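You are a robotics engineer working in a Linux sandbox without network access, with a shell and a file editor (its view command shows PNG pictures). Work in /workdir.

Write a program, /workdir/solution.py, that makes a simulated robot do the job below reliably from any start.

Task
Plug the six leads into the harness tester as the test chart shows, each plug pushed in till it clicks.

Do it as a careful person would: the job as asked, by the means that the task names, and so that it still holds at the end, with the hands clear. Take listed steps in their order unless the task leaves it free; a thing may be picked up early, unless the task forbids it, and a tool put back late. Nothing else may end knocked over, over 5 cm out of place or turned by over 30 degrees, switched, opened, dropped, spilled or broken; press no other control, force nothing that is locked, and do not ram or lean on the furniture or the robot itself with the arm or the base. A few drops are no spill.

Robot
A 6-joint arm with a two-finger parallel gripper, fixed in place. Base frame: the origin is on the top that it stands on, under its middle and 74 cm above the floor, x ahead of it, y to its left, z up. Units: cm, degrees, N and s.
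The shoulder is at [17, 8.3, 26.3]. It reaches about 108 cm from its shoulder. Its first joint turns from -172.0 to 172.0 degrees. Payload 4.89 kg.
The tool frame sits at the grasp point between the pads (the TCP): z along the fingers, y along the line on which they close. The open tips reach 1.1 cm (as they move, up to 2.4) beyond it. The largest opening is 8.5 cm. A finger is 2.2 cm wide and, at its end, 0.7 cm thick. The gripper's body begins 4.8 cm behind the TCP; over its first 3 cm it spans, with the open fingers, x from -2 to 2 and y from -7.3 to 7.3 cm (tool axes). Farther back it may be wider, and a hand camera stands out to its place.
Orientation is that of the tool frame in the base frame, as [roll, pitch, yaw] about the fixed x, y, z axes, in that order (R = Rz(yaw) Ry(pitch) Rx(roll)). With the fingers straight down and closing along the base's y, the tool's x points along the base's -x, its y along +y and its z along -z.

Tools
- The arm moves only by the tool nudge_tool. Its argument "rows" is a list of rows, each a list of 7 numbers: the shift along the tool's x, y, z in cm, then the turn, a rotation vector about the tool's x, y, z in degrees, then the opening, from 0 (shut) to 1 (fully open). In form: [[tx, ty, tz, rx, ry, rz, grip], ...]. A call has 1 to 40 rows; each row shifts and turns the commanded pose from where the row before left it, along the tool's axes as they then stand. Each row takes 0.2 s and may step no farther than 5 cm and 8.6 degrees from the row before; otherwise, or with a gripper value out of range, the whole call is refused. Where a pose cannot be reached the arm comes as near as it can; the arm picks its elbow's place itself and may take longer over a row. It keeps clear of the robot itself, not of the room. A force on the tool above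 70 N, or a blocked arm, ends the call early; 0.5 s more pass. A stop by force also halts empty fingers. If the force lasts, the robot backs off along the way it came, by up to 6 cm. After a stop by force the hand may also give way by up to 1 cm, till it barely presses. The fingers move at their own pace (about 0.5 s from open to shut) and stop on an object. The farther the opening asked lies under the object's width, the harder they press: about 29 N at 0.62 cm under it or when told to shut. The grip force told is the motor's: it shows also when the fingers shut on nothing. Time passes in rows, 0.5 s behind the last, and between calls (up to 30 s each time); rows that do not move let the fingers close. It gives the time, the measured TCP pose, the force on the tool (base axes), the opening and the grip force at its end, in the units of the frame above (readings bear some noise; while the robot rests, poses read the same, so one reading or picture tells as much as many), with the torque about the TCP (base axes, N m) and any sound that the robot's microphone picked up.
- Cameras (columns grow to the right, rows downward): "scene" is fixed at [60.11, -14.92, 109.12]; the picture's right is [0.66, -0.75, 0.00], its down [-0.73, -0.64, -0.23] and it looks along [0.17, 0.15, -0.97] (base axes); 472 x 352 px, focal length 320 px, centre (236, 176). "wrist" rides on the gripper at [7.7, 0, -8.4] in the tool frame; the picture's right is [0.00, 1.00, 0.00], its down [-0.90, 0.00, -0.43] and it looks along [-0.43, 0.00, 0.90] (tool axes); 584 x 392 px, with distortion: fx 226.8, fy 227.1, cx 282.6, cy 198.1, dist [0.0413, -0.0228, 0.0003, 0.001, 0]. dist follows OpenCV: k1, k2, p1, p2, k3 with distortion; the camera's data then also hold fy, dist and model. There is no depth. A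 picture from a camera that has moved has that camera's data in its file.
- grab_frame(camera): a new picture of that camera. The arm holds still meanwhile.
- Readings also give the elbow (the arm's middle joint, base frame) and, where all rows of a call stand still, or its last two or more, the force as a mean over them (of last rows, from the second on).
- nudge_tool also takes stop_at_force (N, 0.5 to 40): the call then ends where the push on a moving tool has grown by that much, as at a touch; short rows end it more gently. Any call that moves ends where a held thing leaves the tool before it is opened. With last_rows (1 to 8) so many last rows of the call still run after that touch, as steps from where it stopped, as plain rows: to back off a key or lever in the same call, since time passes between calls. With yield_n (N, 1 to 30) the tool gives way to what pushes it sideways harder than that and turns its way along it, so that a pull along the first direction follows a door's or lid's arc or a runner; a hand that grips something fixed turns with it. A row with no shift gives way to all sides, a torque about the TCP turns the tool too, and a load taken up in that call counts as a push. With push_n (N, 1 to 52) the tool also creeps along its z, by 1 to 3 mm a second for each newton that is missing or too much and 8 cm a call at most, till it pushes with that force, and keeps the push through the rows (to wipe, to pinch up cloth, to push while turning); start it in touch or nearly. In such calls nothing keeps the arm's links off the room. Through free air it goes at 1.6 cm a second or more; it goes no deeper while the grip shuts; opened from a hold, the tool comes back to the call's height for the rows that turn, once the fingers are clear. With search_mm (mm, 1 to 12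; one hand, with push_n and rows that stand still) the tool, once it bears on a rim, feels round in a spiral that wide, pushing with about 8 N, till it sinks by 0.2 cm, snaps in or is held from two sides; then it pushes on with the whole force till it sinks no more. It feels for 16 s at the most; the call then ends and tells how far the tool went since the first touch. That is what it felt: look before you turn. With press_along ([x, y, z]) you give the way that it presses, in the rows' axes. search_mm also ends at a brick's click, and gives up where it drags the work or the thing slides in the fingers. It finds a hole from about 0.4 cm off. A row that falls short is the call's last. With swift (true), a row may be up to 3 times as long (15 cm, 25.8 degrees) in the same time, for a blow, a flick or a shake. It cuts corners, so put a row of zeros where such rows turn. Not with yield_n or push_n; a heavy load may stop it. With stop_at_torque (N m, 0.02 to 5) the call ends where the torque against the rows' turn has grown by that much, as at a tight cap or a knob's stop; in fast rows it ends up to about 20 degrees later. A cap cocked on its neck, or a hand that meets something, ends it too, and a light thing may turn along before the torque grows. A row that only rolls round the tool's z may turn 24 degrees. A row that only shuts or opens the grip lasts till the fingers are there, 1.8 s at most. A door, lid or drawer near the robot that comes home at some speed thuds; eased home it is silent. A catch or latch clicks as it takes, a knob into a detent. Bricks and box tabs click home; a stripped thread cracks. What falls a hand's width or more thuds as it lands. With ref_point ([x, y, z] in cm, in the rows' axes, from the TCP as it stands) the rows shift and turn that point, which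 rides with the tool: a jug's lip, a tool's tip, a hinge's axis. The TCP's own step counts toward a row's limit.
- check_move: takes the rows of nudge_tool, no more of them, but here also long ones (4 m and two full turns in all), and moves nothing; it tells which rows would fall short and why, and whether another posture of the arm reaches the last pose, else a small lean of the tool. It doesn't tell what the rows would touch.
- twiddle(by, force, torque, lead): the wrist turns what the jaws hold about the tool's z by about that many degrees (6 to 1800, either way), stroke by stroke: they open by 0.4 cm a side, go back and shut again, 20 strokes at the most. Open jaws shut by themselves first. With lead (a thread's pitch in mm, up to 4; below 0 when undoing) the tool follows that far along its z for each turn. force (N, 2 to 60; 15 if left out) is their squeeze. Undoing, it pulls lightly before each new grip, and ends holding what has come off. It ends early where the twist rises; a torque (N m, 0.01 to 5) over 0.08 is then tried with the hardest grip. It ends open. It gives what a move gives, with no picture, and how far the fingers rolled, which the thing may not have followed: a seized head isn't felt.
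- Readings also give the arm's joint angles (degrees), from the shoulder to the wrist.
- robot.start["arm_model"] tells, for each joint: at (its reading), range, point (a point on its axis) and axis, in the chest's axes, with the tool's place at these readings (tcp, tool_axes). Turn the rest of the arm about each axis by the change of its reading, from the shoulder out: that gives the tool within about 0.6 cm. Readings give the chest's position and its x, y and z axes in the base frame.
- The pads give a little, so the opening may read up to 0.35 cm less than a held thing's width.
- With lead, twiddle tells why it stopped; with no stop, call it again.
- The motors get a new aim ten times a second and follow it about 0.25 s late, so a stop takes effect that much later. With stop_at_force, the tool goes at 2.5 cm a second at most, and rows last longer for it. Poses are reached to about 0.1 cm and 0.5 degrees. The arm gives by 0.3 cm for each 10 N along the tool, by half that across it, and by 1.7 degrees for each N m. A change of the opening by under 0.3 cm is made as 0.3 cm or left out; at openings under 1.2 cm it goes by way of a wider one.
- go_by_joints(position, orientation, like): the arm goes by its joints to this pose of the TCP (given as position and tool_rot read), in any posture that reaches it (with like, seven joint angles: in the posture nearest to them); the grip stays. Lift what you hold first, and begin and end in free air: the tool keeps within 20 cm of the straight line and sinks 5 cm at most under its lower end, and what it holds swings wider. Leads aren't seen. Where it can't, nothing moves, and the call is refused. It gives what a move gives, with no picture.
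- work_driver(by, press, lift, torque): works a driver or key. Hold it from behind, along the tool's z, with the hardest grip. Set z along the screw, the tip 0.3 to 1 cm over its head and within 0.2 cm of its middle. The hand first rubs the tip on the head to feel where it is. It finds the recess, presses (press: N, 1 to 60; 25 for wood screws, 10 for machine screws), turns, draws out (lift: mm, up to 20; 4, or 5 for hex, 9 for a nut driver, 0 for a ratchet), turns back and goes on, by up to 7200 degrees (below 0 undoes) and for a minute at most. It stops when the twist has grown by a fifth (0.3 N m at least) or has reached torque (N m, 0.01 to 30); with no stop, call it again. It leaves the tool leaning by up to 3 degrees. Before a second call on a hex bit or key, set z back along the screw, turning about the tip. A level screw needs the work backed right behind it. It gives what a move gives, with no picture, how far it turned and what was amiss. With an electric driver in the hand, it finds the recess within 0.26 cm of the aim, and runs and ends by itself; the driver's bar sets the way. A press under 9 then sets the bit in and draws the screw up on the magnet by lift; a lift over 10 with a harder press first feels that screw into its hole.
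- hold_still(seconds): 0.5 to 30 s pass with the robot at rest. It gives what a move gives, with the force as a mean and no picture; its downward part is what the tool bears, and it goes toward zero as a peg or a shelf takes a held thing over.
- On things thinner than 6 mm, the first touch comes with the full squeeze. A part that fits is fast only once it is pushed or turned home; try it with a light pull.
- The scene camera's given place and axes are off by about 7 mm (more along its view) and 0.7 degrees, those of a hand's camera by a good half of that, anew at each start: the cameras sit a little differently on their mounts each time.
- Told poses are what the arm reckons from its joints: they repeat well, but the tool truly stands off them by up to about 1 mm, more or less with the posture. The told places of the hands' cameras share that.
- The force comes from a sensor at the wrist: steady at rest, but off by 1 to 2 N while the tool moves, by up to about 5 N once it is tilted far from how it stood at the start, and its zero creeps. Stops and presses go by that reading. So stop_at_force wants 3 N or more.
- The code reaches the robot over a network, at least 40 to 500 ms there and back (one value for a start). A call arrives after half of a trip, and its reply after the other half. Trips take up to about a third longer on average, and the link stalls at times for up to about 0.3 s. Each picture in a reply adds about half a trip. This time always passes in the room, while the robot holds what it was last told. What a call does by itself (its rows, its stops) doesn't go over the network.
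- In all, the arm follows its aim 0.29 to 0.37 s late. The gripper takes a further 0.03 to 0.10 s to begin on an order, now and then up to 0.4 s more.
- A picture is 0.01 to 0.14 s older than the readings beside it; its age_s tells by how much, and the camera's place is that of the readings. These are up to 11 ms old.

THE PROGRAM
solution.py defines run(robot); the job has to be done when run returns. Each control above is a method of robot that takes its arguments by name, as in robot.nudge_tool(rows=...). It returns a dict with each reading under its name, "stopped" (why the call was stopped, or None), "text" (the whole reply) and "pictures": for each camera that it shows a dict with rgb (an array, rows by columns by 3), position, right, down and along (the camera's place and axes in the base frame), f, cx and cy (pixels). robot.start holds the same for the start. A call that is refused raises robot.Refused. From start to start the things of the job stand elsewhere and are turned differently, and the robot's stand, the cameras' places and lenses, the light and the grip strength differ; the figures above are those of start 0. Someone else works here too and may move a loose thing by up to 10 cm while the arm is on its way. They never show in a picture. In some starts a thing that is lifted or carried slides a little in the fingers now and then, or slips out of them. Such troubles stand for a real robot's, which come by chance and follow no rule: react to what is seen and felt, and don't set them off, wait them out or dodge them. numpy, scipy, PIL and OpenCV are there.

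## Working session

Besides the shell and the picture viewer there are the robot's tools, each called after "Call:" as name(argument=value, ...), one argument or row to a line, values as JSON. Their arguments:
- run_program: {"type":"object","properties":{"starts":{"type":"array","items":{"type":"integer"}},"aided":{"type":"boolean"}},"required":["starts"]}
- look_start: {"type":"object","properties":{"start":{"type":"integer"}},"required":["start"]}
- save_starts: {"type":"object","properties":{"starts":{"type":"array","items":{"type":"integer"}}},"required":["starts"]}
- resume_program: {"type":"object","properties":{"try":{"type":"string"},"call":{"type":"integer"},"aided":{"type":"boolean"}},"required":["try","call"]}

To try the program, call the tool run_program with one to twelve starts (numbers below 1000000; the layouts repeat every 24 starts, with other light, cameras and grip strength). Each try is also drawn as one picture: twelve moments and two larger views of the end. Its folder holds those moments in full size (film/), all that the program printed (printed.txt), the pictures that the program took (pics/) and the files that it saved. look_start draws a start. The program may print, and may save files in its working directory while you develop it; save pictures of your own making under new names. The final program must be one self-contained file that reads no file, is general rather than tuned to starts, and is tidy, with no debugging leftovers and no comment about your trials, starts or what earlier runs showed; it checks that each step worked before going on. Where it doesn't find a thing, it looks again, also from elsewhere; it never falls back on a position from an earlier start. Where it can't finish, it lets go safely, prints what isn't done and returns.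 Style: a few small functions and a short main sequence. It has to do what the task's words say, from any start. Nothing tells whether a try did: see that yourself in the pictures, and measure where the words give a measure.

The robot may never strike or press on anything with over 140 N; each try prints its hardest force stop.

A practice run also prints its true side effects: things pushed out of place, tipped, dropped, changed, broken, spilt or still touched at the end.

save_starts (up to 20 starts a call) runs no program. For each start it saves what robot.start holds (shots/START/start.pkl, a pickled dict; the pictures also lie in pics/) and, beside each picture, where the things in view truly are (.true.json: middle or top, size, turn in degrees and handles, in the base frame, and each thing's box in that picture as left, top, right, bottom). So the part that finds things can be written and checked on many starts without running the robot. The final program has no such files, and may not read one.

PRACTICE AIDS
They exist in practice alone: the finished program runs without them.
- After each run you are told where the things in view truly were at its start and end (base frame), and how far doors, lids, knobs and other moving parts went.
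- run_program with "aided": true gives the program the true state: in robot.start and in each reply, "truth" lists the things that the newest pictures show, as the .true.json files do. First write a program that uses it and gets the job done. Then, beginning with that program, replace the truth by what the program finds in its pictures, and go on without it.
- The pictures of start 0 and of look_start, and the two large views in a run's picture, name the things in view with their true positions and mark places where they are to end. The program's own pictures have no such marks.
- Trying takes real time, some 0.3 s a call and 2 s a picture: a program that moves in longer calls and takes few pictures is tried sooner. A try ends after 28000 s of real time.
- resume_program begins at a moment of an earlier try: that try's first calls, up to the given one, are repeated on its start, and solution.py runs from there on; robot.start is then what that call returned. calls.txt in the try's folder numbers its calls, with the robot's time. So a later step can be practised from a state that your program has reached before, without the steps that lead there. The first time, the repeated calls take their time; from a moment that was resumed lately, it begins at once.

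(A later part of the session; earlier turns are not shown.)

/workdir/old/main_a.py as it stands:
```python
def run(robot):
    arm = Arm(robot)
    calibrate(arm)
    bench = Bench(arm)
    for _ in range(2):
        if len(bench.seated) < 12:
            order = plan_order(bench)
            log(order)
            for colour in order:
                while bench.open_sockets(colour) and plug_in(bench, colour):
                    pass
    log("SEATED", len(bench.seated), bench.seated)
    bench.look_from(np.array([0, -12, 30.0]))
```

```bash
cd /workdir && ls && wc -l p*.py main_a.py dev.py solution.py
```

```text
__pycache__
build.sh
data.py
dev.py
edge.py
final.sh
find0.py
geo0.py
geo1.py
geo2.py
lg.sh
lib0.py
main_a.py
main_x.py
old
p1_base.py
p2_tester.py
p3_see.py
p4_bench.py
p5_handle.py
pics
runs
seat.py
shots
sm.sh
solution.py
start0
stats.py
tm.py
tmp
tt.py
tv.py
vf.py
vm.py
   219 p1_base.py
   125 p2_tester.py
   249 p3_see.py
   165 p4_bench.py
   491 p5_handle.py
    45 main_a.py
    54 dev.py
  1348 solution.py
  2696 total
```

```bash
cd /workdir && cat p1_base.py p2_tester.py
```

```text
"""Plug six leads into the harness tester as its test chart shows.

Lengths are in cm, angles in degrees. Work is planned in the tester's frame: its origin is on the
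bench under the middle of the socket face, x runs from A1 to B6, y into the tester and z up.
"""
import contextlib
import functools
import itertools
import re
from dataclasses import dataclass, replace

import cv2
import numpy as np
from scipy.ndimage import gaussian_filter1d, map_coordinates
from scipy.optimize import least_squares
from scipy.spatial.transform import Rotation

CHART = {"red": ("A1", "B2"), "blue": ("A2", "B1"), "yellow": ("A3", "B4"),
         "white": ("A4", "B5"), "orange": ("A5", "B6"), "black": ("A6", "B3")}
COLOUR_OF = {name: colour for colour, names in CHART.items() for name in names}

# The tester: its case, the two blue panels on its face and the sockets.
CASE_HALF, CASE_DEPTH, CASE_TOP = 28.0, 9.0, 10.3
PANEL_X, PANEL_Z = (1.3, 26.7), (2.46, 9.26)
SOCKET_FIRST, SOCKET_PITCH, SOCKET_Z = 3.5, 4.2, 4.65
BENCH_FRONT, BENCH_HALF = -32.0, 50.0

# A plug, from its middle: y points to the nose.
BODY = np.array(list(itertools.product((-0.96, 0.96), (-1.2, 1.4), (-0.8, 0.8))))
NOSE = np.array(list(itertools.product((-0.7, 0.7), (1.4, 2.25), (-0.5, 0.5))))
BOOT = np.array([(x * r, y, z * r) for y, r in ((-1.2, 0.4), (-2.6, 0.25)) for x in (-1, 1) for z in (-1, 1)])
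NOSE_TIP = np.array([0.0, 2.25, 0.0])
PLUG_WIDTH, LYING_Z, SEATED_Y, CABLE_Z, CABLE_LENGTH = 1.9, 0.8, -1.42, 0.25, 39.0
CELL = 0.15

# The arm and its hand.
UPPER_ARM, FOREARM, SIDE_STEP, WRIST_STEP, HAND_LENGTH = 42.5, 39.2, 13.4, 10.0, 24.2
FULL_OPEN, TIP, PAD_HALF = 8.5, 2.4, 1.1
CAMERA = np.array([7.7, 0.0, -8.4])
UP = np.array([0.0, 0.0, 1.0])

# Getting about: a height clear of all leads, a pose that every other is reached from, and places to look from.
SAFE_Z, APPROACH, CARRY_Z = 8.5, 6.5, 8.0
HUB = (np.array([0.0, -20.0, 14.0]), np.array([0.0, 0.0, 25.0]))
SURVEY = [(0, -19, 28), (-23, -19, 28), (23, -19, 28), (12, -27, 28), (-12, -27, 28), (-36, -10, 28), (36, -10, 28),
          (-12, -8, 22), (12, -8, 22)]

# Offsets (x, z) at which a plug is aimed till it enters, and how far a seated plug may seem to stand out.
AIMS = [(0, -0.05), (0, -0.3), (0, 0.22), (-0.25, -0.05), (0.25, -0.05), (0, -0.55), (0, 0.5)]
FLUSH = 0.22
ROUNDS, STEPS = 3, 26


class Trouble(Exception):
    """A step did not work."""


# ---------------------------------------------------------------- geometry

def turn(axes, angles):
    return Rotation.from_euler(axes, angles, degrees=True).as_matrix()


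def corners(box):
    return np.array(list(itertools.product(*box)))


def wrap(angle):
    return (angle + 180.0) % 360.0 - 180.0


FINGERS_DOWN = np.array([[0.0, 1.0, 0.0], [1.0, 0.0, 0.0], [0.0, 0.0, -1.0]])


def hand_axes(angles):
    """Tool axes for (heading, roll, tilt); at zero the fingers hang down, camera toward the tester."""
    return turn("ZYX", angles) @ FINGERS_DOWN


def hand_angles(axes):
    return Rotation.from_matrix(axes @ FINGERS_DOWN.T).as_euler("ZYX", degrees=True)


def socket_place(name):
    number = int(name[1])
    side, steps = (-1, 6 - number) if name[0] == "A" else (1, number - 1)
    return np.array([side * (SOCKET_FIRST + SOCKET_PITCH * steps), 0.0, SOCKET_Z])


@dataclass
class View:
    """A picture with its camera's place and axes (right, down, along) in some frame."""
    picture: dict
    place: np.ndarray
    axes: np.ndarray

    @classmethod
    def of(cls, picture, tester=(0, 0, 0), mount=(0,) * 6):
        """The view in the frame of a tester at (x, y, yaw), with the camera mount's error taken out."""
        axes = np.column_stack([picture["right"], picture["down"], picture["along"]])
        place = picture["position"] + axes @ mount[:3] - [tester[0], tester[1], 0]
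        back = turn("z", -tester[2])
        return cls(picture, back @ place, back @ axes @ Rotation.from_rotvec(mount[3:], degrees=True).as_matrix())

    def pixels(self, points):
        pic = self.picture
        local = (points - self.place) @ self.axes
        x, y = np.moveaxis(local[..., :2] / np.maximum(local[..., 2:], 1e-3), -1, 0).clip(-3, 3)
        k1, k2, p1, p2, _ = pic.get("dist", np.zeros(5))
        r2 = np.minimum(x * x + y * y, 2.8)
        gain = 1 + k1 * r2 + k2 * r2 * r2
        return np.stack([pic["f"] * (x * gain + 2 * p1 * x * y + p2 * (r2 + 2 * x * x)) + pic["cx"],
                         pic.get("fy", pic["f"]) * (y * gain + p1 * (r2 + 2 * y * y) + 2 * p2 * x * y) + pic["cy"]], -1)

    def sees(self, points, border=6):
        pixels = self.pixels(points)
        size = np.array(self.picture["rgb"].shape[1::-1])
        return ((pixels > border) & (pixels < size - border)).all(-1)

    def flatten(self, image, xs, ys, z):
        """The image as it falls on the level plane at height z."""
        x, y = np.meshgrid(xs, ys)
        pixels = self.pixels(np.stack([x, y, np.full_like(x, z)], -1)).astype(np.float32)
        return cv2.remap(image, pixels[..., 0], pixels[..., 1], cv2.INTER_LINEAR)


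# ---------------------------------------------------------------- the arm

class Arm:
    """Moves and pictures in the tester's frame."""

    def __init__(self, robot):
        self.robot = robot
        self.reply = robot.start
        self.tester = np.zeros(3)
        self.mount = np.zeros(6)
        self.white = np.full(3, 180.0)
        self.hand = None
        self.opening = FULL_OPEN
        self.sounds = []
        self.shoulder = np.add(robot.start["chest position"], robot.start["arm_model"]["point"][0])

    def pose(self):
        back = turn("z", -self.tester[2])
        place = back @ (np.array(self.reply["position"]) - [*self.tester[:2], 0])
        return place, hand_angles(back @ turn("xyz", self.reply["tool_rot"]))

    def in_reach(self, place, angles, margin=0.25):
        """Whether the arm takes this pose in its working posture, neither stretched nor folded too far."""
        forth = turn("z", self.tester[2])
        axes = forth @ hand_axes(angles)
        wrist = forth @ place + [*self.tester[:2], 0] - HAND_LENGTH * axes[:, 2] - self.shoulder
        radius = np.hypot(*wrist[:2])
        if radius < 2 * SIDE_STEP:
            return False
        swing = np.arctan2(wrist[1], wrist[0]) - np.arcsin(SIDE_STEP / radius)
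        side = np.array([-np.sin(swing), np.cos(swing), 0.0])
        link = np.cross(axes[:, 2], side)
        link /= np.linalg.norm(link)
        span = np.linalg.norm(wrist - SIDE_STEP * side - WRIST_STEP * link)
        last_joint = np.degrees(np.arctan2(link @ axes[:, 1], -link @ axes[:, 0]))
        unwound = np.degrees(swing) + 90 - self.tester[2] - angles[0]
        return 17.5 < span < UPPER_ARM + FOREARM - margin and abs(unwound + wrap(last_joint - unwound)) < 171

    def rows(self, path, step=4.0, swing=7.0):
        """Rows that lead from the present pose through the (place, angles) poses of a path."""
        place, angles = self.pose()
        rows = []
        for goal, goal_angles in path:
            shift, change = np.subtract(goal, place), np.subtract(goal_angles, angles)
            count = int(np.ceil(max(np.linalg.norm(shift) / step, np.abs(change).sum() / swing, 1e-6)))
            for _ in range(count):
                axes = hand_axes(angles)
                place, angles = place + shift / count, angles + change / count
                spin = Rotation.from_matrix(axes.T @ hand_axes(angles)).as_rotvec(degrees=True)
                rows.append([*(axes.T @ shift / count).tolist(), *spin.tolist(), self.opening / FULL_OPEN])
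        return rows

    def call(self, control, **arguments):
        """Use one of the robot's controls, and note the clicks of plugs going in and coming out."""
        try:
            reply = getattr(self.robot, control)(**arguments)
        except self.robot.Refused as refusal:
            raise Trouble(f"a call was refused: {refusal}") from refusal
        self.sounds += re.findall("snap|pop", " ".join(re.findall("heard:.*", reply["text"])))
        return reply

    def can_follow(self, path):
        return "would fall short" not in self.call("check_move", rows=self.rows(path, 8.0, 16.0)[:40])["text"]

    def move(self, *path, step=4.0, force=None):
        """Follow a path. With a force limit, say whether it got to the end; else it has to get there."""
        rows = self.rows(path, step)
        limit = {"stop_at_force": force} if force else {}
        for first in range(0, len(rows), 40):
            self.reply = self.call("nudge_tool", rows=rows[first:first + 40], **limit)
            if self.reply["stopped"]:
                break
        place, angles = self.pose()
        arrived = np.linalg.norm(place - path[-1][0]) < 0.8 and abs(wrap(angles - path[-1][1])).max() < 3
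        if not force and not arrived:
            raise Trouble("the arm did not get to a pose")
        return arrived and not self.reply["stopped"]

    def shift(self, offset, **options):
        place, angles = self.pose()
        return self.move((place + offset, angles), **options)

    def grip(self, opening):
        self.opening = opening
        self.reply = self.call("nudge_tool", rows=[[0, 0, 0, 0, 0, 0, opening / FULL_OPEN]])
        return self.reply["grip_width"]

    def picture(self, camera="wrist"):
        return self.call("grab_frame", camera=camera)["pictures"][camera]

    def look(self):
        return View.of(self.picture(), self.tester, self.mount)

# ---------------------------------------------------------------- finding the tester

def spot_tester(view, xs, ys, yaws):
    """The best (score, pose) for a pale case top over blue panels, with green bench before them."""
    rgb = view.picture["rgb"].astype(np.float32) + 8
    red, green, blue = np.moveaxis(rgb, -1, 0)
    pale = np.float32((rgb.min(2) > 0.72 * rgb.max(2)) & (green > 90))
    bench = np.float32((green > 1.35 * red) & (green > 1.05 * blue))
    panel = np.float32((blue > 1.25 * red) & (blue > 0.97 * green))
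    top = view.flatten(pale - bench - panel, xs, ys, CASE_TOP)
    floor = view.flatten(bench - pale, xs, ys, 0.0)
    face = view.flatten(panel, xs, ys, 4.0) + view.flatten(panel, xs, ys, 6.0)
    parts = ((top, 1.0, (0, CASE_HALF), (0, CASE_DEPTH)), (top, -0.3, (CASE_HALF + 1, CASE_HALF + 4), (0, CASE_DEPTH)),
             (floor, 0.5, (0, CASE_HALF), (-8, -1)), (face, 0.7, PANEL_X, (-0.6, 0.6)))
    grid = np.stack(np.meshgrid(*[np.arange(-34.0, 35.0)] * 2), -1)
    best = (-np.inf, None)
    for yaw in yaws:
        x, y = np.moveaxis(grid @ turn("z", yaw)[:2, :2], -1, 0)
        score = 0
        for image, weight, (x0, x1), (y0, y1) in parts:
            kernel = np.float32((abs(x) >= x0) & (abs(x) <= x1) & (y >= y0) & (y <= y1))
            score = score + weight * cv2.filter2D(image, -1, kernel / kernel.sum(), borderType=cv2.BORDER_CONSTANT)
        row, column = np.unravel_index(score.argmax(), score.shape)
        if score[row, column] > best[0]:
            best = (score[row, column], np.array([xs[column], ys[row], yaw]))
    return best


def search_tester(picture, near=None):
    """The tester's rough pose in the base frame, or None."""
    view = View.of(picture)
    if near is None:
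        span = np.arange(-130.0, 130.0)
        near = spot_tester(view, span, span, np.arange(-60.0, 300.0, 6.0))[1]
    span = np.arange(-45.0, 46.0)
    score, pose = spot_tester(view, near[0] + span, near[1] + span, near[2] + np.arange(-8.0, 8.5))
    return np.array([*pose[:2], wrap(pose[2])]) if score > 1.7 else None


def panel_outline():
    """Points on the outlines of the blue panels, and their outward normals."""
    marks = []
    for side in (-1, 1):
        for x in np.linspace(PANEL_X[0] + 0.8, PANEL_X[1] - 0.8, 24):
            marks += [(side * x, 0, PANEL_Z[0], 0, 0, -1), (side * x, 0, PANEL_Z[1], 0, 0, 1)]
        for z in np.linspace(PANEL_Z[0] + 0.7, PANEL_Z[1] - 0.7, 10):
            marks += [(side * PANEL_X[0], 0, z, -side, 0, 0), (side * PANEL_X[1], 0, z, side, 0, 0)]
    return np.hsplit(np.array(marks, float), 2)


def panel_edges(view, reach):
    """Where the outline truly lies in a view: its points, their pixels and the edges' normals."""
    points, outward = panel_outline()
    pixels = view.pixels(points)
    normals = (view.pixels(points + 0.05 * np.cross(outward, [0, 1, 0])) - pixels)[:, ::-1] * [1, -1]
    normals /= np.linalg.norm(normals, axis=1, keepdims=True) + 1e-9
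    scale = (normals * (view.pixels(points + 0.05 * outward) - pixels)).sum(1) / 0.05
    normals *= np.sign(scale)[:, None]
    steps = np.arange(-reach, reach + 0.01, 0.1)
    line = pixels[:, None] + steps[:, None] * normals[:, None]
    red = cv2.GaussianBlur(view.picture["rgb"][..., 0].astype(np.float32), (0, 0), 0.7 if reach < 5 else 1.5)
    rise = np.gradient(map_coordinates(red, [line[..., 1], line[..., 0]], order=3, mode="nearest"), 0.1, axis=1)
    good = (rise.max(1) > 8) & (abs(scale) > 2.5) & view.sees(points, 8)
    return points[good], (pixels + steps[rise.argmax(1), None] * normals)[good], normals[good]


def fit_tester(arm, pictures):
    """Fit the tester's pose and the camera mount's error to the panel outlines; gives the share that fits."""
    guess = np.r_[arm.tester, arm.mount]
    for reach in (12, 8, 4, 2):
        edges = [panel_edges(View.of(p, guess[:3], guess[3:]), reach) for p in pictures]

        def misses(x):
            off = [((View.of(p, x[:3], x[3:]).pixels(points) - pixels) * normals).sum(1)
                   for p, (points, pixels, normals) in zip(pictures, edges)]
            return np.concatenate(off + [0.3 * x[3:]] * 25)

        fit = least_squares(misses, guess, loss="cauchy", f_scale=reach / 4)
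        guess = fit.x
    arm.tester, arm.mount = guess[:3], guess[3:]
    off = fit.fun[:-6 * 25]
    return (abs(off) < 1).sum() / max(len(off), 60 * len(pictures))


def rough_tester(arm):
    """Look for the tester with the scene camera and the hand's camera, turning the hand between looks."""
    pictures = list(arm.robot.start["pictures"].values())
    for heading in (45, 0, -45, 135, 180, None):
        for picture in pictures:
            pose = search_tester(picture)
            if pose is not None:
                return pose
        if heading is not None:
            place = arm.pose()[0]
            arm.move(([*place[:2], 45.0], (heading, 0, 20)))
            pictures = [arm.picture("scene"), arm.picture()]
    raise Trouble("the tester was not found")


def calibrate(arm):
    """Measure the tester and the camera's mount from several views of the socket face."""
    arm.tester = rough_tester(arm)
    place, angles = arm.pose()
    arm.move(([np.clip(place[0], -15, 10), min(place[1], -18), place[2]], angles), ([0, -24, 22], (0, 0, 50)))
    pictures = [arm.picture()]
    pose = search_tester(pictures[0], arm.tester)
    if pose is not None:
        arm.tester = pose
    if fit_tester(arm, pictures) < 0.5:
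        raise Trouble("the tester's face was not recognised")
    top = np.array([[x, 2.0, CASE_TOP] for x in range(-24, 25)])
    columns, rows = View.of(pictures[0], arm.tester, arm.mount).pixels(top).round().astype(int).T
    arm.white = np.median(pictures[0]["rgb"][rows, columns], axis=0)
    for pose in (([-12, -13, 9], (-30, 0, 55)), ([-16, -12, 8], (0, 0, 25)), ([-2, -12, 8], (35, 0, 35)),
                 ([2, -13, 8], (0, 0, 65)), ([8, -12, 8], (-35, 0, 35)), ([18, -12, 8], (0, 0, 25))):
        if arm.in_reach(*pose) and arm.can_follow([pose]):
            arm.move(pose)
            pictures.append(arm.picture())
            share = fit_tester(arm, pictures)
    if len(pictures) < 4 or share < 0.7:
        raise Trouble("the tester could not be measured")
    arm.hand = own_hand(pictures, arm.white)
    arm.move(HUB)
```

```bash
cd /workdir && cat p3_see.py
```

```text
# ---------------------------------------------------------------- finding plugs

@dataclass
class Plug:
    """A plug's middle and its (heading, roll, pitch); at zero it lies flat, nose toward the tester."""
    colour: str
    place: np.ndarray
    angles: np.ndarray
    match: float = 0.0

    @property
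    def axes(self):
        return turn("ZYX", self.angles)

    def points(self, local):
        return self.place + np.asarray(local) @ self.axes.T


def colour_masks(rgb, white):
    """Which pixels show the bench, a plug's pale nose, and each lead's colour."""
    rgb = cv2.GaussianBlur(np.float32(rgb * 200.0 / white), (0, 0), 0.6)
    hue, strength, value = np.moveaxis(cv2.cvtColor(rgb, cv2.COLOR_RGB2HSV), -1, 0)
    green = rgb[..., 1] - rgb[..., 0]
    teal = (hue > 120) & (hue < 192)
    green /= max(np.median(np.append(green[teal & (green > 25)], 55.0)), 35.0)
    vivid = (strength > 0.42) & (value > 28)
    return {"bench": teal & (green > 0.4) & (strength > 0.27),
            "nose": (strength < 0.27) & (value > 100),
            "white": (strength < 0.25) & (value > 68),
            "black": (green <= 0.4) & (value < 100) & (strength * value < 30) & (green > -0.25),
            "red": vivid & ((hue > 330) | (hue < 15)), "orange": vivid & (hue >= 15) & (hue < 37),
            "yellow": vivid & (hue >= 37) & (hue < 85), "blue": vivid & (hue > 198) & (hue < 250) & (strength * value > 30)}


def own_hand(pictures, white):
    """The pixels that the open hand covers: low in the picture, and never the bench."""
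    free = np.any([colour_masks(p["rgb"], white)["bench"] for p in pictures], axis=0)
    free[:len(free) // 2] = True
    hand = cv2.morphologyEx(np.uint8(~free), cv2.MORPH_OPEN, np.ones((5, 5)))
    return cv2.dilate(hand, np.ones((9, 9))) > 0


def cover(pixels, grid, bloom=0.0):
    """How far each point of a grid lies inside the hull of some pixels, from 0 to 1."""
    hull = pixels[cv2.convexHull(np.float32(pixels), returnPoints=False)[:, 0]]
    normals = (np.roll(hull, -1, 0) - hull)[:, ::-1] * [1, -1]
    normals /= np.linalg.norm(normals, axis=1, keepdims=True) + 1e-9
    outside = (normals @ grid.T - (hull * normals).sum(1)[:, None]).max(0)
    return np.clip(0.5 + (bloom - outside) / 2, 0, 1)


class Sight:
    """A view sorted by colour. What the hand, the tester and seated plugs cover is left out."""

    def __init__(self, view, white, hidden, seated=()):
        self.view = view
        pic = view.picture
        self.grid = np.stack(np.meshgrid(*map(np.arange, pic["rgb"].shape[1::-1])), -1).astype(float)
        lens = np.array([[pic["f"], 0, pic["cx"]], [0, pic["fy"], pic["cy"]], [0, 0, 1]])
        flat = cv2.undistortPoints(self.grid.reshape(-1, 1, 2), lens, np.array(pic["dist"])).reshape(self.grid.shape)
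        rays = np.dstack([flat, np.ones(flat.shape[:2])]) @ view.axes.T
        front = view.place[1] - view.place[2] * rays[..., 1] / np.minimum(rays[..., 2], -1e-3)
        shown = ~hidden & (front > BENCH_FRONT) & (front < 20) & ((flat ** 2).sum(-1) < 2.2)
        boxes = [((-CASE_HALF - 0.4, -0.15, -1), (CASE_HALF + 0.4, 25, CASE_TOP + 0.3))]
        boxes += [(socket_place(name) - [1.2, 2.9, 1.1], socket_place(name) + [1.2, 0, 1.1]) for name in seated]
        for box in boxes:
            ends = [(np.array(corner) - view.place) / (rays + 1e-9) for corner in box]
            shown &= np.minimum(*ends).max(-1).clip(0) >= np.maximum(*ends).min(-1)
        masks = colour_masks(pic["rgb"], white)
        masks.update(shown=shown, clutter=~masks["bench"])
        self.masks = {name: cv2.GaussianBlur(np.float32(mask & shown), (0, 0), 0.7) for name, mask in masks.items()}

    def shows(self, name, points):
        """How much of a mask lies in line with each point."""
        pixels = self.view.pixels(points)
        return map_coordinates(self.masks[name], [pixels[..., 1], pixels[..., 0]], order=1)


class Patch:
    """The pixels of a sight around a plug, to compare poses of that plug with."""

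    def __init__(self, sight, plug):
        self.view = view = sight.view
        middle = view.pixels(plug.place)
        half = 3.2 * view.picture["f"] / max((plug.place - view.place) @ view.axes[:, 2], 4.0)
        (left, top), (right, bottom) = np.maximum([middle - half, middle + half], 0).astype(int)
        step = 1 + int(half > 45)
        window = np.s_[top:bottom:step, left:right:step]
        self.grid = sight.grid[window].reshape(-1, 2)
        self.body, self.nose, bench, shown = (sight.masks[name][window].ravel()
                                              for name in (plug.colour, "nose", "bench", "shown"))
        self.weight = np.maximum(np.minimum(self.body + self.nose + bench, 1), 0.25) * (shown > 0.9)
        self.pale = plug.colour == "white"

    def draw(self, plug, bloom):
        """How much the plug's body and its nose would cover each pixel."""
        body, boot, nose = (cover(self.view.pixels(plug.points(part)), self.grid, bloom) for part in (BODY, BOOT, NOSE))
        body = np.maximum(body, boot)
        if self.pale:
            return np.maximum(body, nose), self.nose
        if (self.view.place - plug.place) @ plug.axes[:, 1] > NOSE[0, 1]:
            return body * (1 - nose), nose
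        return body, nose * (1 - body)

    def misses(self, plug, bloom):
        body, nose = self.draw(plug, bloom)
        return np.r_[self.weight * (body - self.body), 0.7 * self.weight * (nose - self.nose)]

    def match(self, plug, bloom):
        """About 0.9 where a plug lies just so, and under 0.5 where none does."""
        body, nose = self.draw(plug, bloom)
        near = cover(self.view.pixels(plug.points(corners(((-1.3, 1.3), (-2.2, 2.7), (-0.8, 0.8))))), self.grid)
        wrong = near * (abs(body - self.body) + 1.5 * np.maximum(nose - self.nose, 0))
        return (self.weight * (body - wrong)).sum() / max(body.sum(), 30.0)


def fit_plug(sights, plug, free=("across", "along", "heading")):
    """Fit the named coordinates of a plug, and the pictures' bloom, to its outline in the sights."""
    patches = [Patch(sight, plug) for sight in sights]
    names = ("across", "along", "up", "heading", "roll", "pitch")
    spread = np.diag([1, 1, 1, 30, 30, 30.0])[[names.index(name) for name in free]]

    def moved(change):
        shift, swing = np.split(change[1:] @ spread, 2)
        return Plug(plug.colour, plug.points(shift), wrap(plug.angles + swing)), np.tanh(3 * change[0]) * ("up" in free)

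    def misses(change):
        return np.concatenate([patch.misses(*moved(change)) for patch in patches] + [3 * change])

    fitted, bloom = moved(least_squares(misses, np.zeros(len(free) + 1), xtol=3e-3, ftol=2e-4, max_nfev=20).x)
    fitted.match = np.mean([patch.match(fitted, bloom) for patch in patches])
    return fitted


@functools.lru_cache
def plug_stencils(heading):
    """Weights for a lead's colour and for pale pixels that add up to 1 over a plug lying with this heading."""
    grid = np.stack(np.meshgrid(*[np.arange(-24, 25) * CELL] * 2), -1) @ turn("z", heading)[:2, :2]
    x, y = abs(grid[..., 0]), grid[..., 1]
    body, nose = (x < 0.95) & (y > -1.2) & (y < 1.4), (x < 0.7) & (y > 1.5) & (y < 2.25)
    boot = (x < 0.3) & (y > -3.2) & (y < -1.2)
    bare = ((x > 0.6) & (x < 1.2) & (y > -2.8) & (y < -1.7)) | ((x < 0.7) & (y > 2.7) & (y < 3.3))
    own = 0.55 * body / body.sum() + 0.2 * boot / boot.sum() - 0.3 * bare / bare.sum()
    return np.float32(own), np.float32(0.25 * nose / nose.sum())


def guess_plugs(sight, colour, near, span):
    """Rough poses of up to four plugs within some span of a place."""
    xs, ys = np.array(near)[:2, None] + np.arange(-span - 3.6, span + 3.6, CELL)
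    own = sight.view.flatten(sight.masks[colour], xs, ys, 1.2)
    rows, columns = np.nonzero(cv2.GaussianBlur(own, (0, 0), 0.6 / CELL)[24:-24, 24:-24] > 0.5)
    if not len(rows):
        return []
    xs, ys = xs[columns.min():columns.max() + 49], ys[rows.min():rows.max() + 49]
    flats = [sight.view.flatten(sight.masks[name], xs, ys, 1.2) for name in (colour, "nose")]
    headings = np.arange(-180, 180, 15)
    scores = np.array([sum(cv2.matchTemplate(flat, stencil, cv2.TM_CCORR)
                           for flat, stencil in zip(flats, plug_stencils(heading))) for heading in headings])
    heading, y, x = np.meshgrid(headings, ys[24:-24], xs[24:-24], indexing="ij")
    guesses = []
    while len(guesses) < 4 and scores.max() > 0.5:
        at = np.unravel_index(scores.argmax(), scores.shape)
        guesses.append(Plug(colour, np.array([x[at], y[at], LYING_Z]), np.array([heading[at], 0.0, 0.0]), scores[at]))
        apart = np.hypot(x[0] - x[at], y[0] - y[at])
        scores[(apart < 1.4) & (abs(wrap(headings - heading[at])) < 100)[:, None, None]] = 0
        if guesses[-1].match > 0.85 and colour != "white":
            scores[:, apart < 1.4] = 0
    return guesses


def find_plugs(sight, colour):
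    """The plugs of one colour that a sight shows on the bench."""
    guesses = guess_plugs(sight, colour, sight.view.place, 30.0)
    return distinct([fit_plug([sight], guess) for guess in guesses if abs(guess.place[0]) < BENCH_HALF])


def measure_plug(sights, plug):
    """A plug from close sights: lying flat, or raised and leaning where that fits clearly better."""
    guesses = [(guess, sight.view.place) for sight in sights for guess in guess_plugs(sight, plug.colour, plug.place, 2.2)]
    flats = distinct([fit_plug(sights, guess) for guess in [plug] + [guess for guess, _ in guesses]])
    flats = sorted(flats, key=lambda flat: np.linalg.norm(flat.place - plug.place) - 3 * flat.match)[:1]
    if not flats or flats[0].match < 0.6:
        patches = [Patch(sight, plug) for sight in sights]
        lifted = [Plug(plug.colour, guess.place + rise * (eye - guess.place) / (eye[2] - LYING_Z), guess.angles)
                  for guess, eye in guesses for rise in np.arange(0, 4.1, 0.5)]
        start = max(lifted + flats, key=lambda guess: sum(patch.match(guess, 0) for patch in patches), default=plug)
    else:
        start = flats[0]
    leaning = fit_plug(sights, start, ("across", "along", "up", "heading", "roll", "pitch"))
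    leaning.angles[1] *= abs(leaning.angles[1]) > 15
    leaning.place[2] = max(leaning.place[2] - 0.1, LYING_Z)
    is_raised = leaning.place[2] > LYING_Z + 0.3 or leaning.angles[1] != 0 or not -4.5 < leaning.angles[2] < 9
    return leaning if not flats or is_raised and leaning.match > flats[0].match + 0.02 else flats[0]


def distinct(plugs):
    """The best of some finds that are not the same plug, the clearest first."""
    kept = []
    for plug in sorted(plugs, key=lambda plug: -plug.match):
        if plug.match > 0.4 and all(np.linalg.norm(plug.place - other.place) > 1.6 for other in kept):
            kept.append(plug)
    return kept


def socket_gap(sights, socket):
    """How far the rear edge of the plug in a socket lies behind that of a seated one, or None where it is empty."""
    gaps = np.arange(-0.85, 0.86, 0.03)
    top = [[(x, SEATED_Y + BODY[0, 1] - gap, 0.8) for x in np.linspace(-1.3, 1.3, 27)] for gap in gaps]
    seen = np.min([sight.shows(COLOUR_OF[socket], socket_place(socket) + top) for sight in sights], axis=0).mean(1)
    body = seen[:15].mean()
    return gaps[15:][np.argmax(np.r_[seen[15:-1], 0] < 0.7 * body)] if body > 0.4 else None


def trace_cable(sights, plug, length):
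    """Points a centimetre apart on the cable behind a plug, each with its heading and how well it shows."""
    point = np.array([*plug.points([0, -2.2, 0])[:2], CABLE_Z])
    heading, bend, trail = plug.angles[0] + 180, 0.0, []
    for _ in range(length):
        bends = np.arange(-40.0, 41.0, 4.0)
        ways = np.radians(heading + bends[:, None] * np.linspace(1, 1.4, 8))
        ahead = point + np.cumsum(0.25 * np.stack([-np.sin(ways), np.cos(ways), 0 * ways], -1), axis=1)
        seen = sum(s.shows(plug.colour, ahead) + 0.3 * s.shows("clutter", ahead) for s in sights)
        seen /= 1.3 * np.maximum(sum(s.shows("shown", ahead) for s in sights), 1)
        best = np.argmax(gaussian_filter1d(seen.mean(1), 1.5) - 0.002 * abs(bends - 0.6 * bend))
        point, bend = ahead[best, 3], bends[best]
        heading += bend
        trail.append((point, heading, seen[best, 2:5].mean()))
        if len(trail) > 4 and max(step[2] for step in trail[-5:]) < 0.35:
            break
    while trail and trail[-1][2] < 0.6:
        trail.pop()
    return trail


def clutter(sights, points, but=None):
    """The share of the points at which something may be, other than the lead of one colour."""
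    bare = np.max([s.shows("bench", points) + (s.shows(but, points) if but else 0) for s in sights], axis=0)
    return np.mean(np.max([s.shows("clutter", points) for s in sights], axis=0) * np.clip(1 - bare, 0, 1))


def lying_on(sights, plug):
    """The colours of the leads that cross over a plug or the near half of its cable."""
    line = np.array([plug.points([0, y, 0.8]) for y in (1.0, -1.0)] + [step[0] for step in trace_cable(sights, plug, 20)])
    points = np.concatenate([np.linspace(*pair, 8) for pair in zip(line, line[1:])])
    nearest = np.argmax([s.shows("shown", points) / np.linalg.norm(points - s.view.place, axis=1) for s in sights], axis=0)
    shows = {colour: np.choose(nearest, [s.shows(colour, points) for s in sights]) for colour in CHART}
    return {colour for colour in CHART if ((shows[colour] > 0.7) & (shows[plug.colour] < 0.2)).sum() > 1}
```

```bash
cd /workdir && cat p4_bench.py
```

```text
# ---------------------------------------------------------------- getting about and looking

def lattice(box, counts):
    return np.array(list(itertools.product(*(np.linspace(*side, count) for side, count in zip(box, counts)))))


def both_sides(points):
    return np.vstack([points, points * [1, -1, 1]])


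def raised(pose, height):
    return pose[0] + height * UP, pose[1]


def slack(colour, place):
    """How much cable is to spare when a lead runs from one of its sockets by way of some place to the other."""
    return CABLE_LENGTH - sum(np.linalg.norm(place - socket_place(name) + [0, 4, 0]) for name in CHART[colour])


@functools.lru_cache
def hand_points(opening):
    """Points that fill the fingers, their links, the gripper's body and the camera, in the tool frame."""
    gap = opening / 2
    tip = TIP - 1.3 * (opening / FULL_OPEN) ** 2.5
    boxes = (((-1.1, 1.1), (gap, gap + 0.75), (0.5, tip)), ((-1.1, 1.1), (gap, gap + 1.6), (-2, 0.5)),
             ((-1.9, 1.9), (0, min(gap + 3.5, 7.3)), (-4.8, -2)), ((-2, 2), (0, 7.3), (-7.8, -4.8)),
             ((-4, 4), (0, 6), (-22, -7.8)), ((4, 10.2), (0, 2.5), (-12, -6.5)))
    return both_sides(np.vstack([lattice(box, (3, 4, 4)) for box in boxes]))


class Bench:
    """The work place: what is plugged in, where the hand may go, and what the camera finds."""

    def __init__(self, arm):
        self.arm = arm
        self.seated = set()
        self.last_seen = {}
        self.mirages = []
        self.chance = np.random.default_rng(0)
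        self.hub = {name: arm.reply[reading] for name, reading in
                    (("position", "position"), ("orientation", "tool_rot"), ("like", "joint angles"))}

    def open_sockets(self, colour):
        return [name for name in CHART[colour] if name not in self.seated]

    def loops_around(self, place):
        """The finished leads that hang around a place or close by it."""
        return [colour for colour in CHART if not self.open_sockets(colour) and slack(colour, place) > -2.5]

    def strains(self, start, end):
        """Whether a move would draw taut a finished lead that hangs around its start."""
        return any(slack(colour, end) < min(slack(colour, start) - 0.3, 1.0) for colour in self.loops_around(start))

    def is_free(self, place, angles, opening, ignore_seated=False):
        """Whether the hand reaches this pose, clear of the bench, the tester, its chart and the seated plugs."""
        if not self.arm.in_reach(place, angles):
            return False
        points = place + hand_points(opening) @ hand_axes(angles).T
        boxes = [((-CASE_HALF - 0.6, -0.4, 0), (CASE_HALF + 0.6, 25, CASE_TOP + 0.6)), ((-18, 8, 0), (18, 25, 60))]
        boxes += [(socket_place(name) - [1.3, 5.0, 1.3], socket_place(name) + [1.3, 0, 1.3])
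                  for name in self.seated if not ignore_seated]
        return points[:, 2].min() > 0 and not any(((points > low) & (points < high)).all(1).any() for low, high in boxes)

    def is_open_way(self, path, opening, ignore_seated=False):
        """Whether the hand is free all along a path of poses."""
        for start, end in zip(path, path[1:]):
            start, end = np.concatenate(start), np.concatenate(end)
            count = int(max(np.linalg.norm((end - start)[:3]) / 2, abs(end - start)[3:].max() / 8)) + 2
            if not all(self.is_free(*np.split(pose, 2), opening, ignore_seated) for pose in np.linspace(start, end, count)[1:]):
                return False
        return True

    def can_take(self, grasp, ignore_seated=False):
        way = grasp.way_in()
        return self.is_free(*way[0], grasp.opening) and self.is_open_way(way, grasp.opening, ignore_seated)

    def travel(self, goal, opening):
        """Bring the empty hand to a pose above everything on the bench."""
        arm, start = self.arm, self.arm.pose()
        arm.opening = opening
        for between in ([], [HUB], [raised(start, 8), HUB], [raised(start, 8), HUB, raised(goal, 8)]):
            if self.is_open_way([start, *between, goal], opening):
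                return arm.move(*between, goal)
        raise Trouble("there is no way to a pose")

    def go_home(self):
        """Bring the hand back to the hub; from an awkward posture, by the joints."""
        try:
            self.travel(HUB, FULL_OPEN)
        except Trouble:
            self.arm.shift(8 * UP, force=15)
            self.arm.reply = self.arm.call("go_by_joints", **self.hub)

    def look_from(self, camera, at_sockets=False):
        """A sight straight down from this camera place, or from the nearest one that the arm reaches."""
        inward = np.array([-camera[0], -18 - camera[1], 0]) / max(np.hypot(camera[0], 18 + camera[1]), 1)
        for step in range(0, 30, 2):
            for angles in ((0, 0, 25), (0, -15, 25), (0, 15, 25), (0, 0, 40)):
                pose = camera + step * inward - hand_axes(angles) @ CAMERA, angles
                if self.is_free(*pose, FULL_OPEN):
                    self.travel(pose, FULL_OPEN)
                    return Sight(self.arm.look(), self.arm.white, self.arm.hand, () if at_sockets else self.seated)
        raise Trouble("there is no place to look from")

    def loose_plugs(self, colour, finds):
        """The likeliest of some finds, as many as the lead has loose plugs, and noted for the next search."""
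        def belief(plug):
            return plug.match - 0.15 * sum(np.linalg.norm(plug.place - place) < 2 for place in self.mirages)

        plugs = sorted(distinct(finds), key=belief, reverse=True)[:len(self.open_sockets(colour))]
        if plugs:
            self.last_seen[colour] = np.mean([plug.place for plug in plugs], axis=0)
        return plugs, len(plugs) == len(self.open_sockets(colour)) and belief(plugs[-1]) > 0.68

    def find(self, colour):
        """The loose plugs of one colour; looks from place to place till it is sure of all of them."""
        near, finds = self.last_seen.get(colour, HUB[0]), []
        first = (near[0], min(near[1] - 3, -8), 27)
        for camera in [first] + sorted(SURVEY, key=lambda camera: abs(camera[0] - first[0])):
            finds += find_plugs(self.look_from(np.array(camera, float)), colour)
            plugs, sure = self.loose_plugs(colour, finds)
            if sure:
                break
        if not plugs:
            raise Trouble(f"no loose {colour} plug was found")
        return plugs

    def survey(self, colours):
        """The loose plugs that a sweep along the bench shows, by colour, and its sights."""
        side = 1 if self.arm.pose()[0][0] < 0 else -1
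        sights = [self.look_from(np.array(camera, float)) for camera in sorted(SURVEY[:3])[::side]]
        return {colour: self.loose_plugs(colour, sum((find_plugs(sight, colour) for sight in sights), []))[0]
                for colour in colours}, sights

    def inspect(self, rough):
        """Measure a plug from both of its sides; gives the plug and the two sights."""
        across = turn("z", rough.angles[0])[:, 0]
        above = np.array([rough.place[0], min(rough.place[1] - 2, -4.5 - 6.5 * abs(across[1])), 20.0])
        sights = [self.look_from(above + side * 6.5 * across) for side in (1, -1)]
        plug = measure_plug(sights, rough)
        if plug.match < 0.6:
            self.mirages.append(rough.place)
        if plug.match < 0.35:
            raise Trouble(f"the {plug.colour} plug is no longer there")
        return plug, sights

    def look_behind(self, plug):
        """Two wide sights of the bench behind a plug and toward the front."""
        behind = plug.points([0, -8, 0])
        middle = np.array([0.85 * behind[0], (behind[1] - 20) / 2, 26.0])
        return [self.look_from(middle + [side, 0, 0]) for side in (-5, 5)]

    def look_at_sockets(self, names):
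        """By socket, how far the plug that sticks in it stands out from its seat; empty ones are left out."""
        sights, gaps = {}, {}
        for name in sorted(names, key=lambda name: socket_place(name)[0]):
            stations = sorted(sorted((-28, -18, -9, 0, 9, 18, 28), key=lambda x: abs(x - socket_place(name)[0]))[:2])
            for x in stations:
                sights[x] = sights.get(x) or self.look_from(np.array([x, -2.5, 19.0]), at_sockets=True)
            gap = socket_gap([sights[x] for x in stations], name)
            log("socket", name, gap and round(gap, 2), truth_near(self, Plug(COLOUR_OF[name], socket_place(name) + [0, SEATED_Y, 0], np.zeros(3))))
            if gap is not None:
                gaps[name] = gap
        return gaps
```

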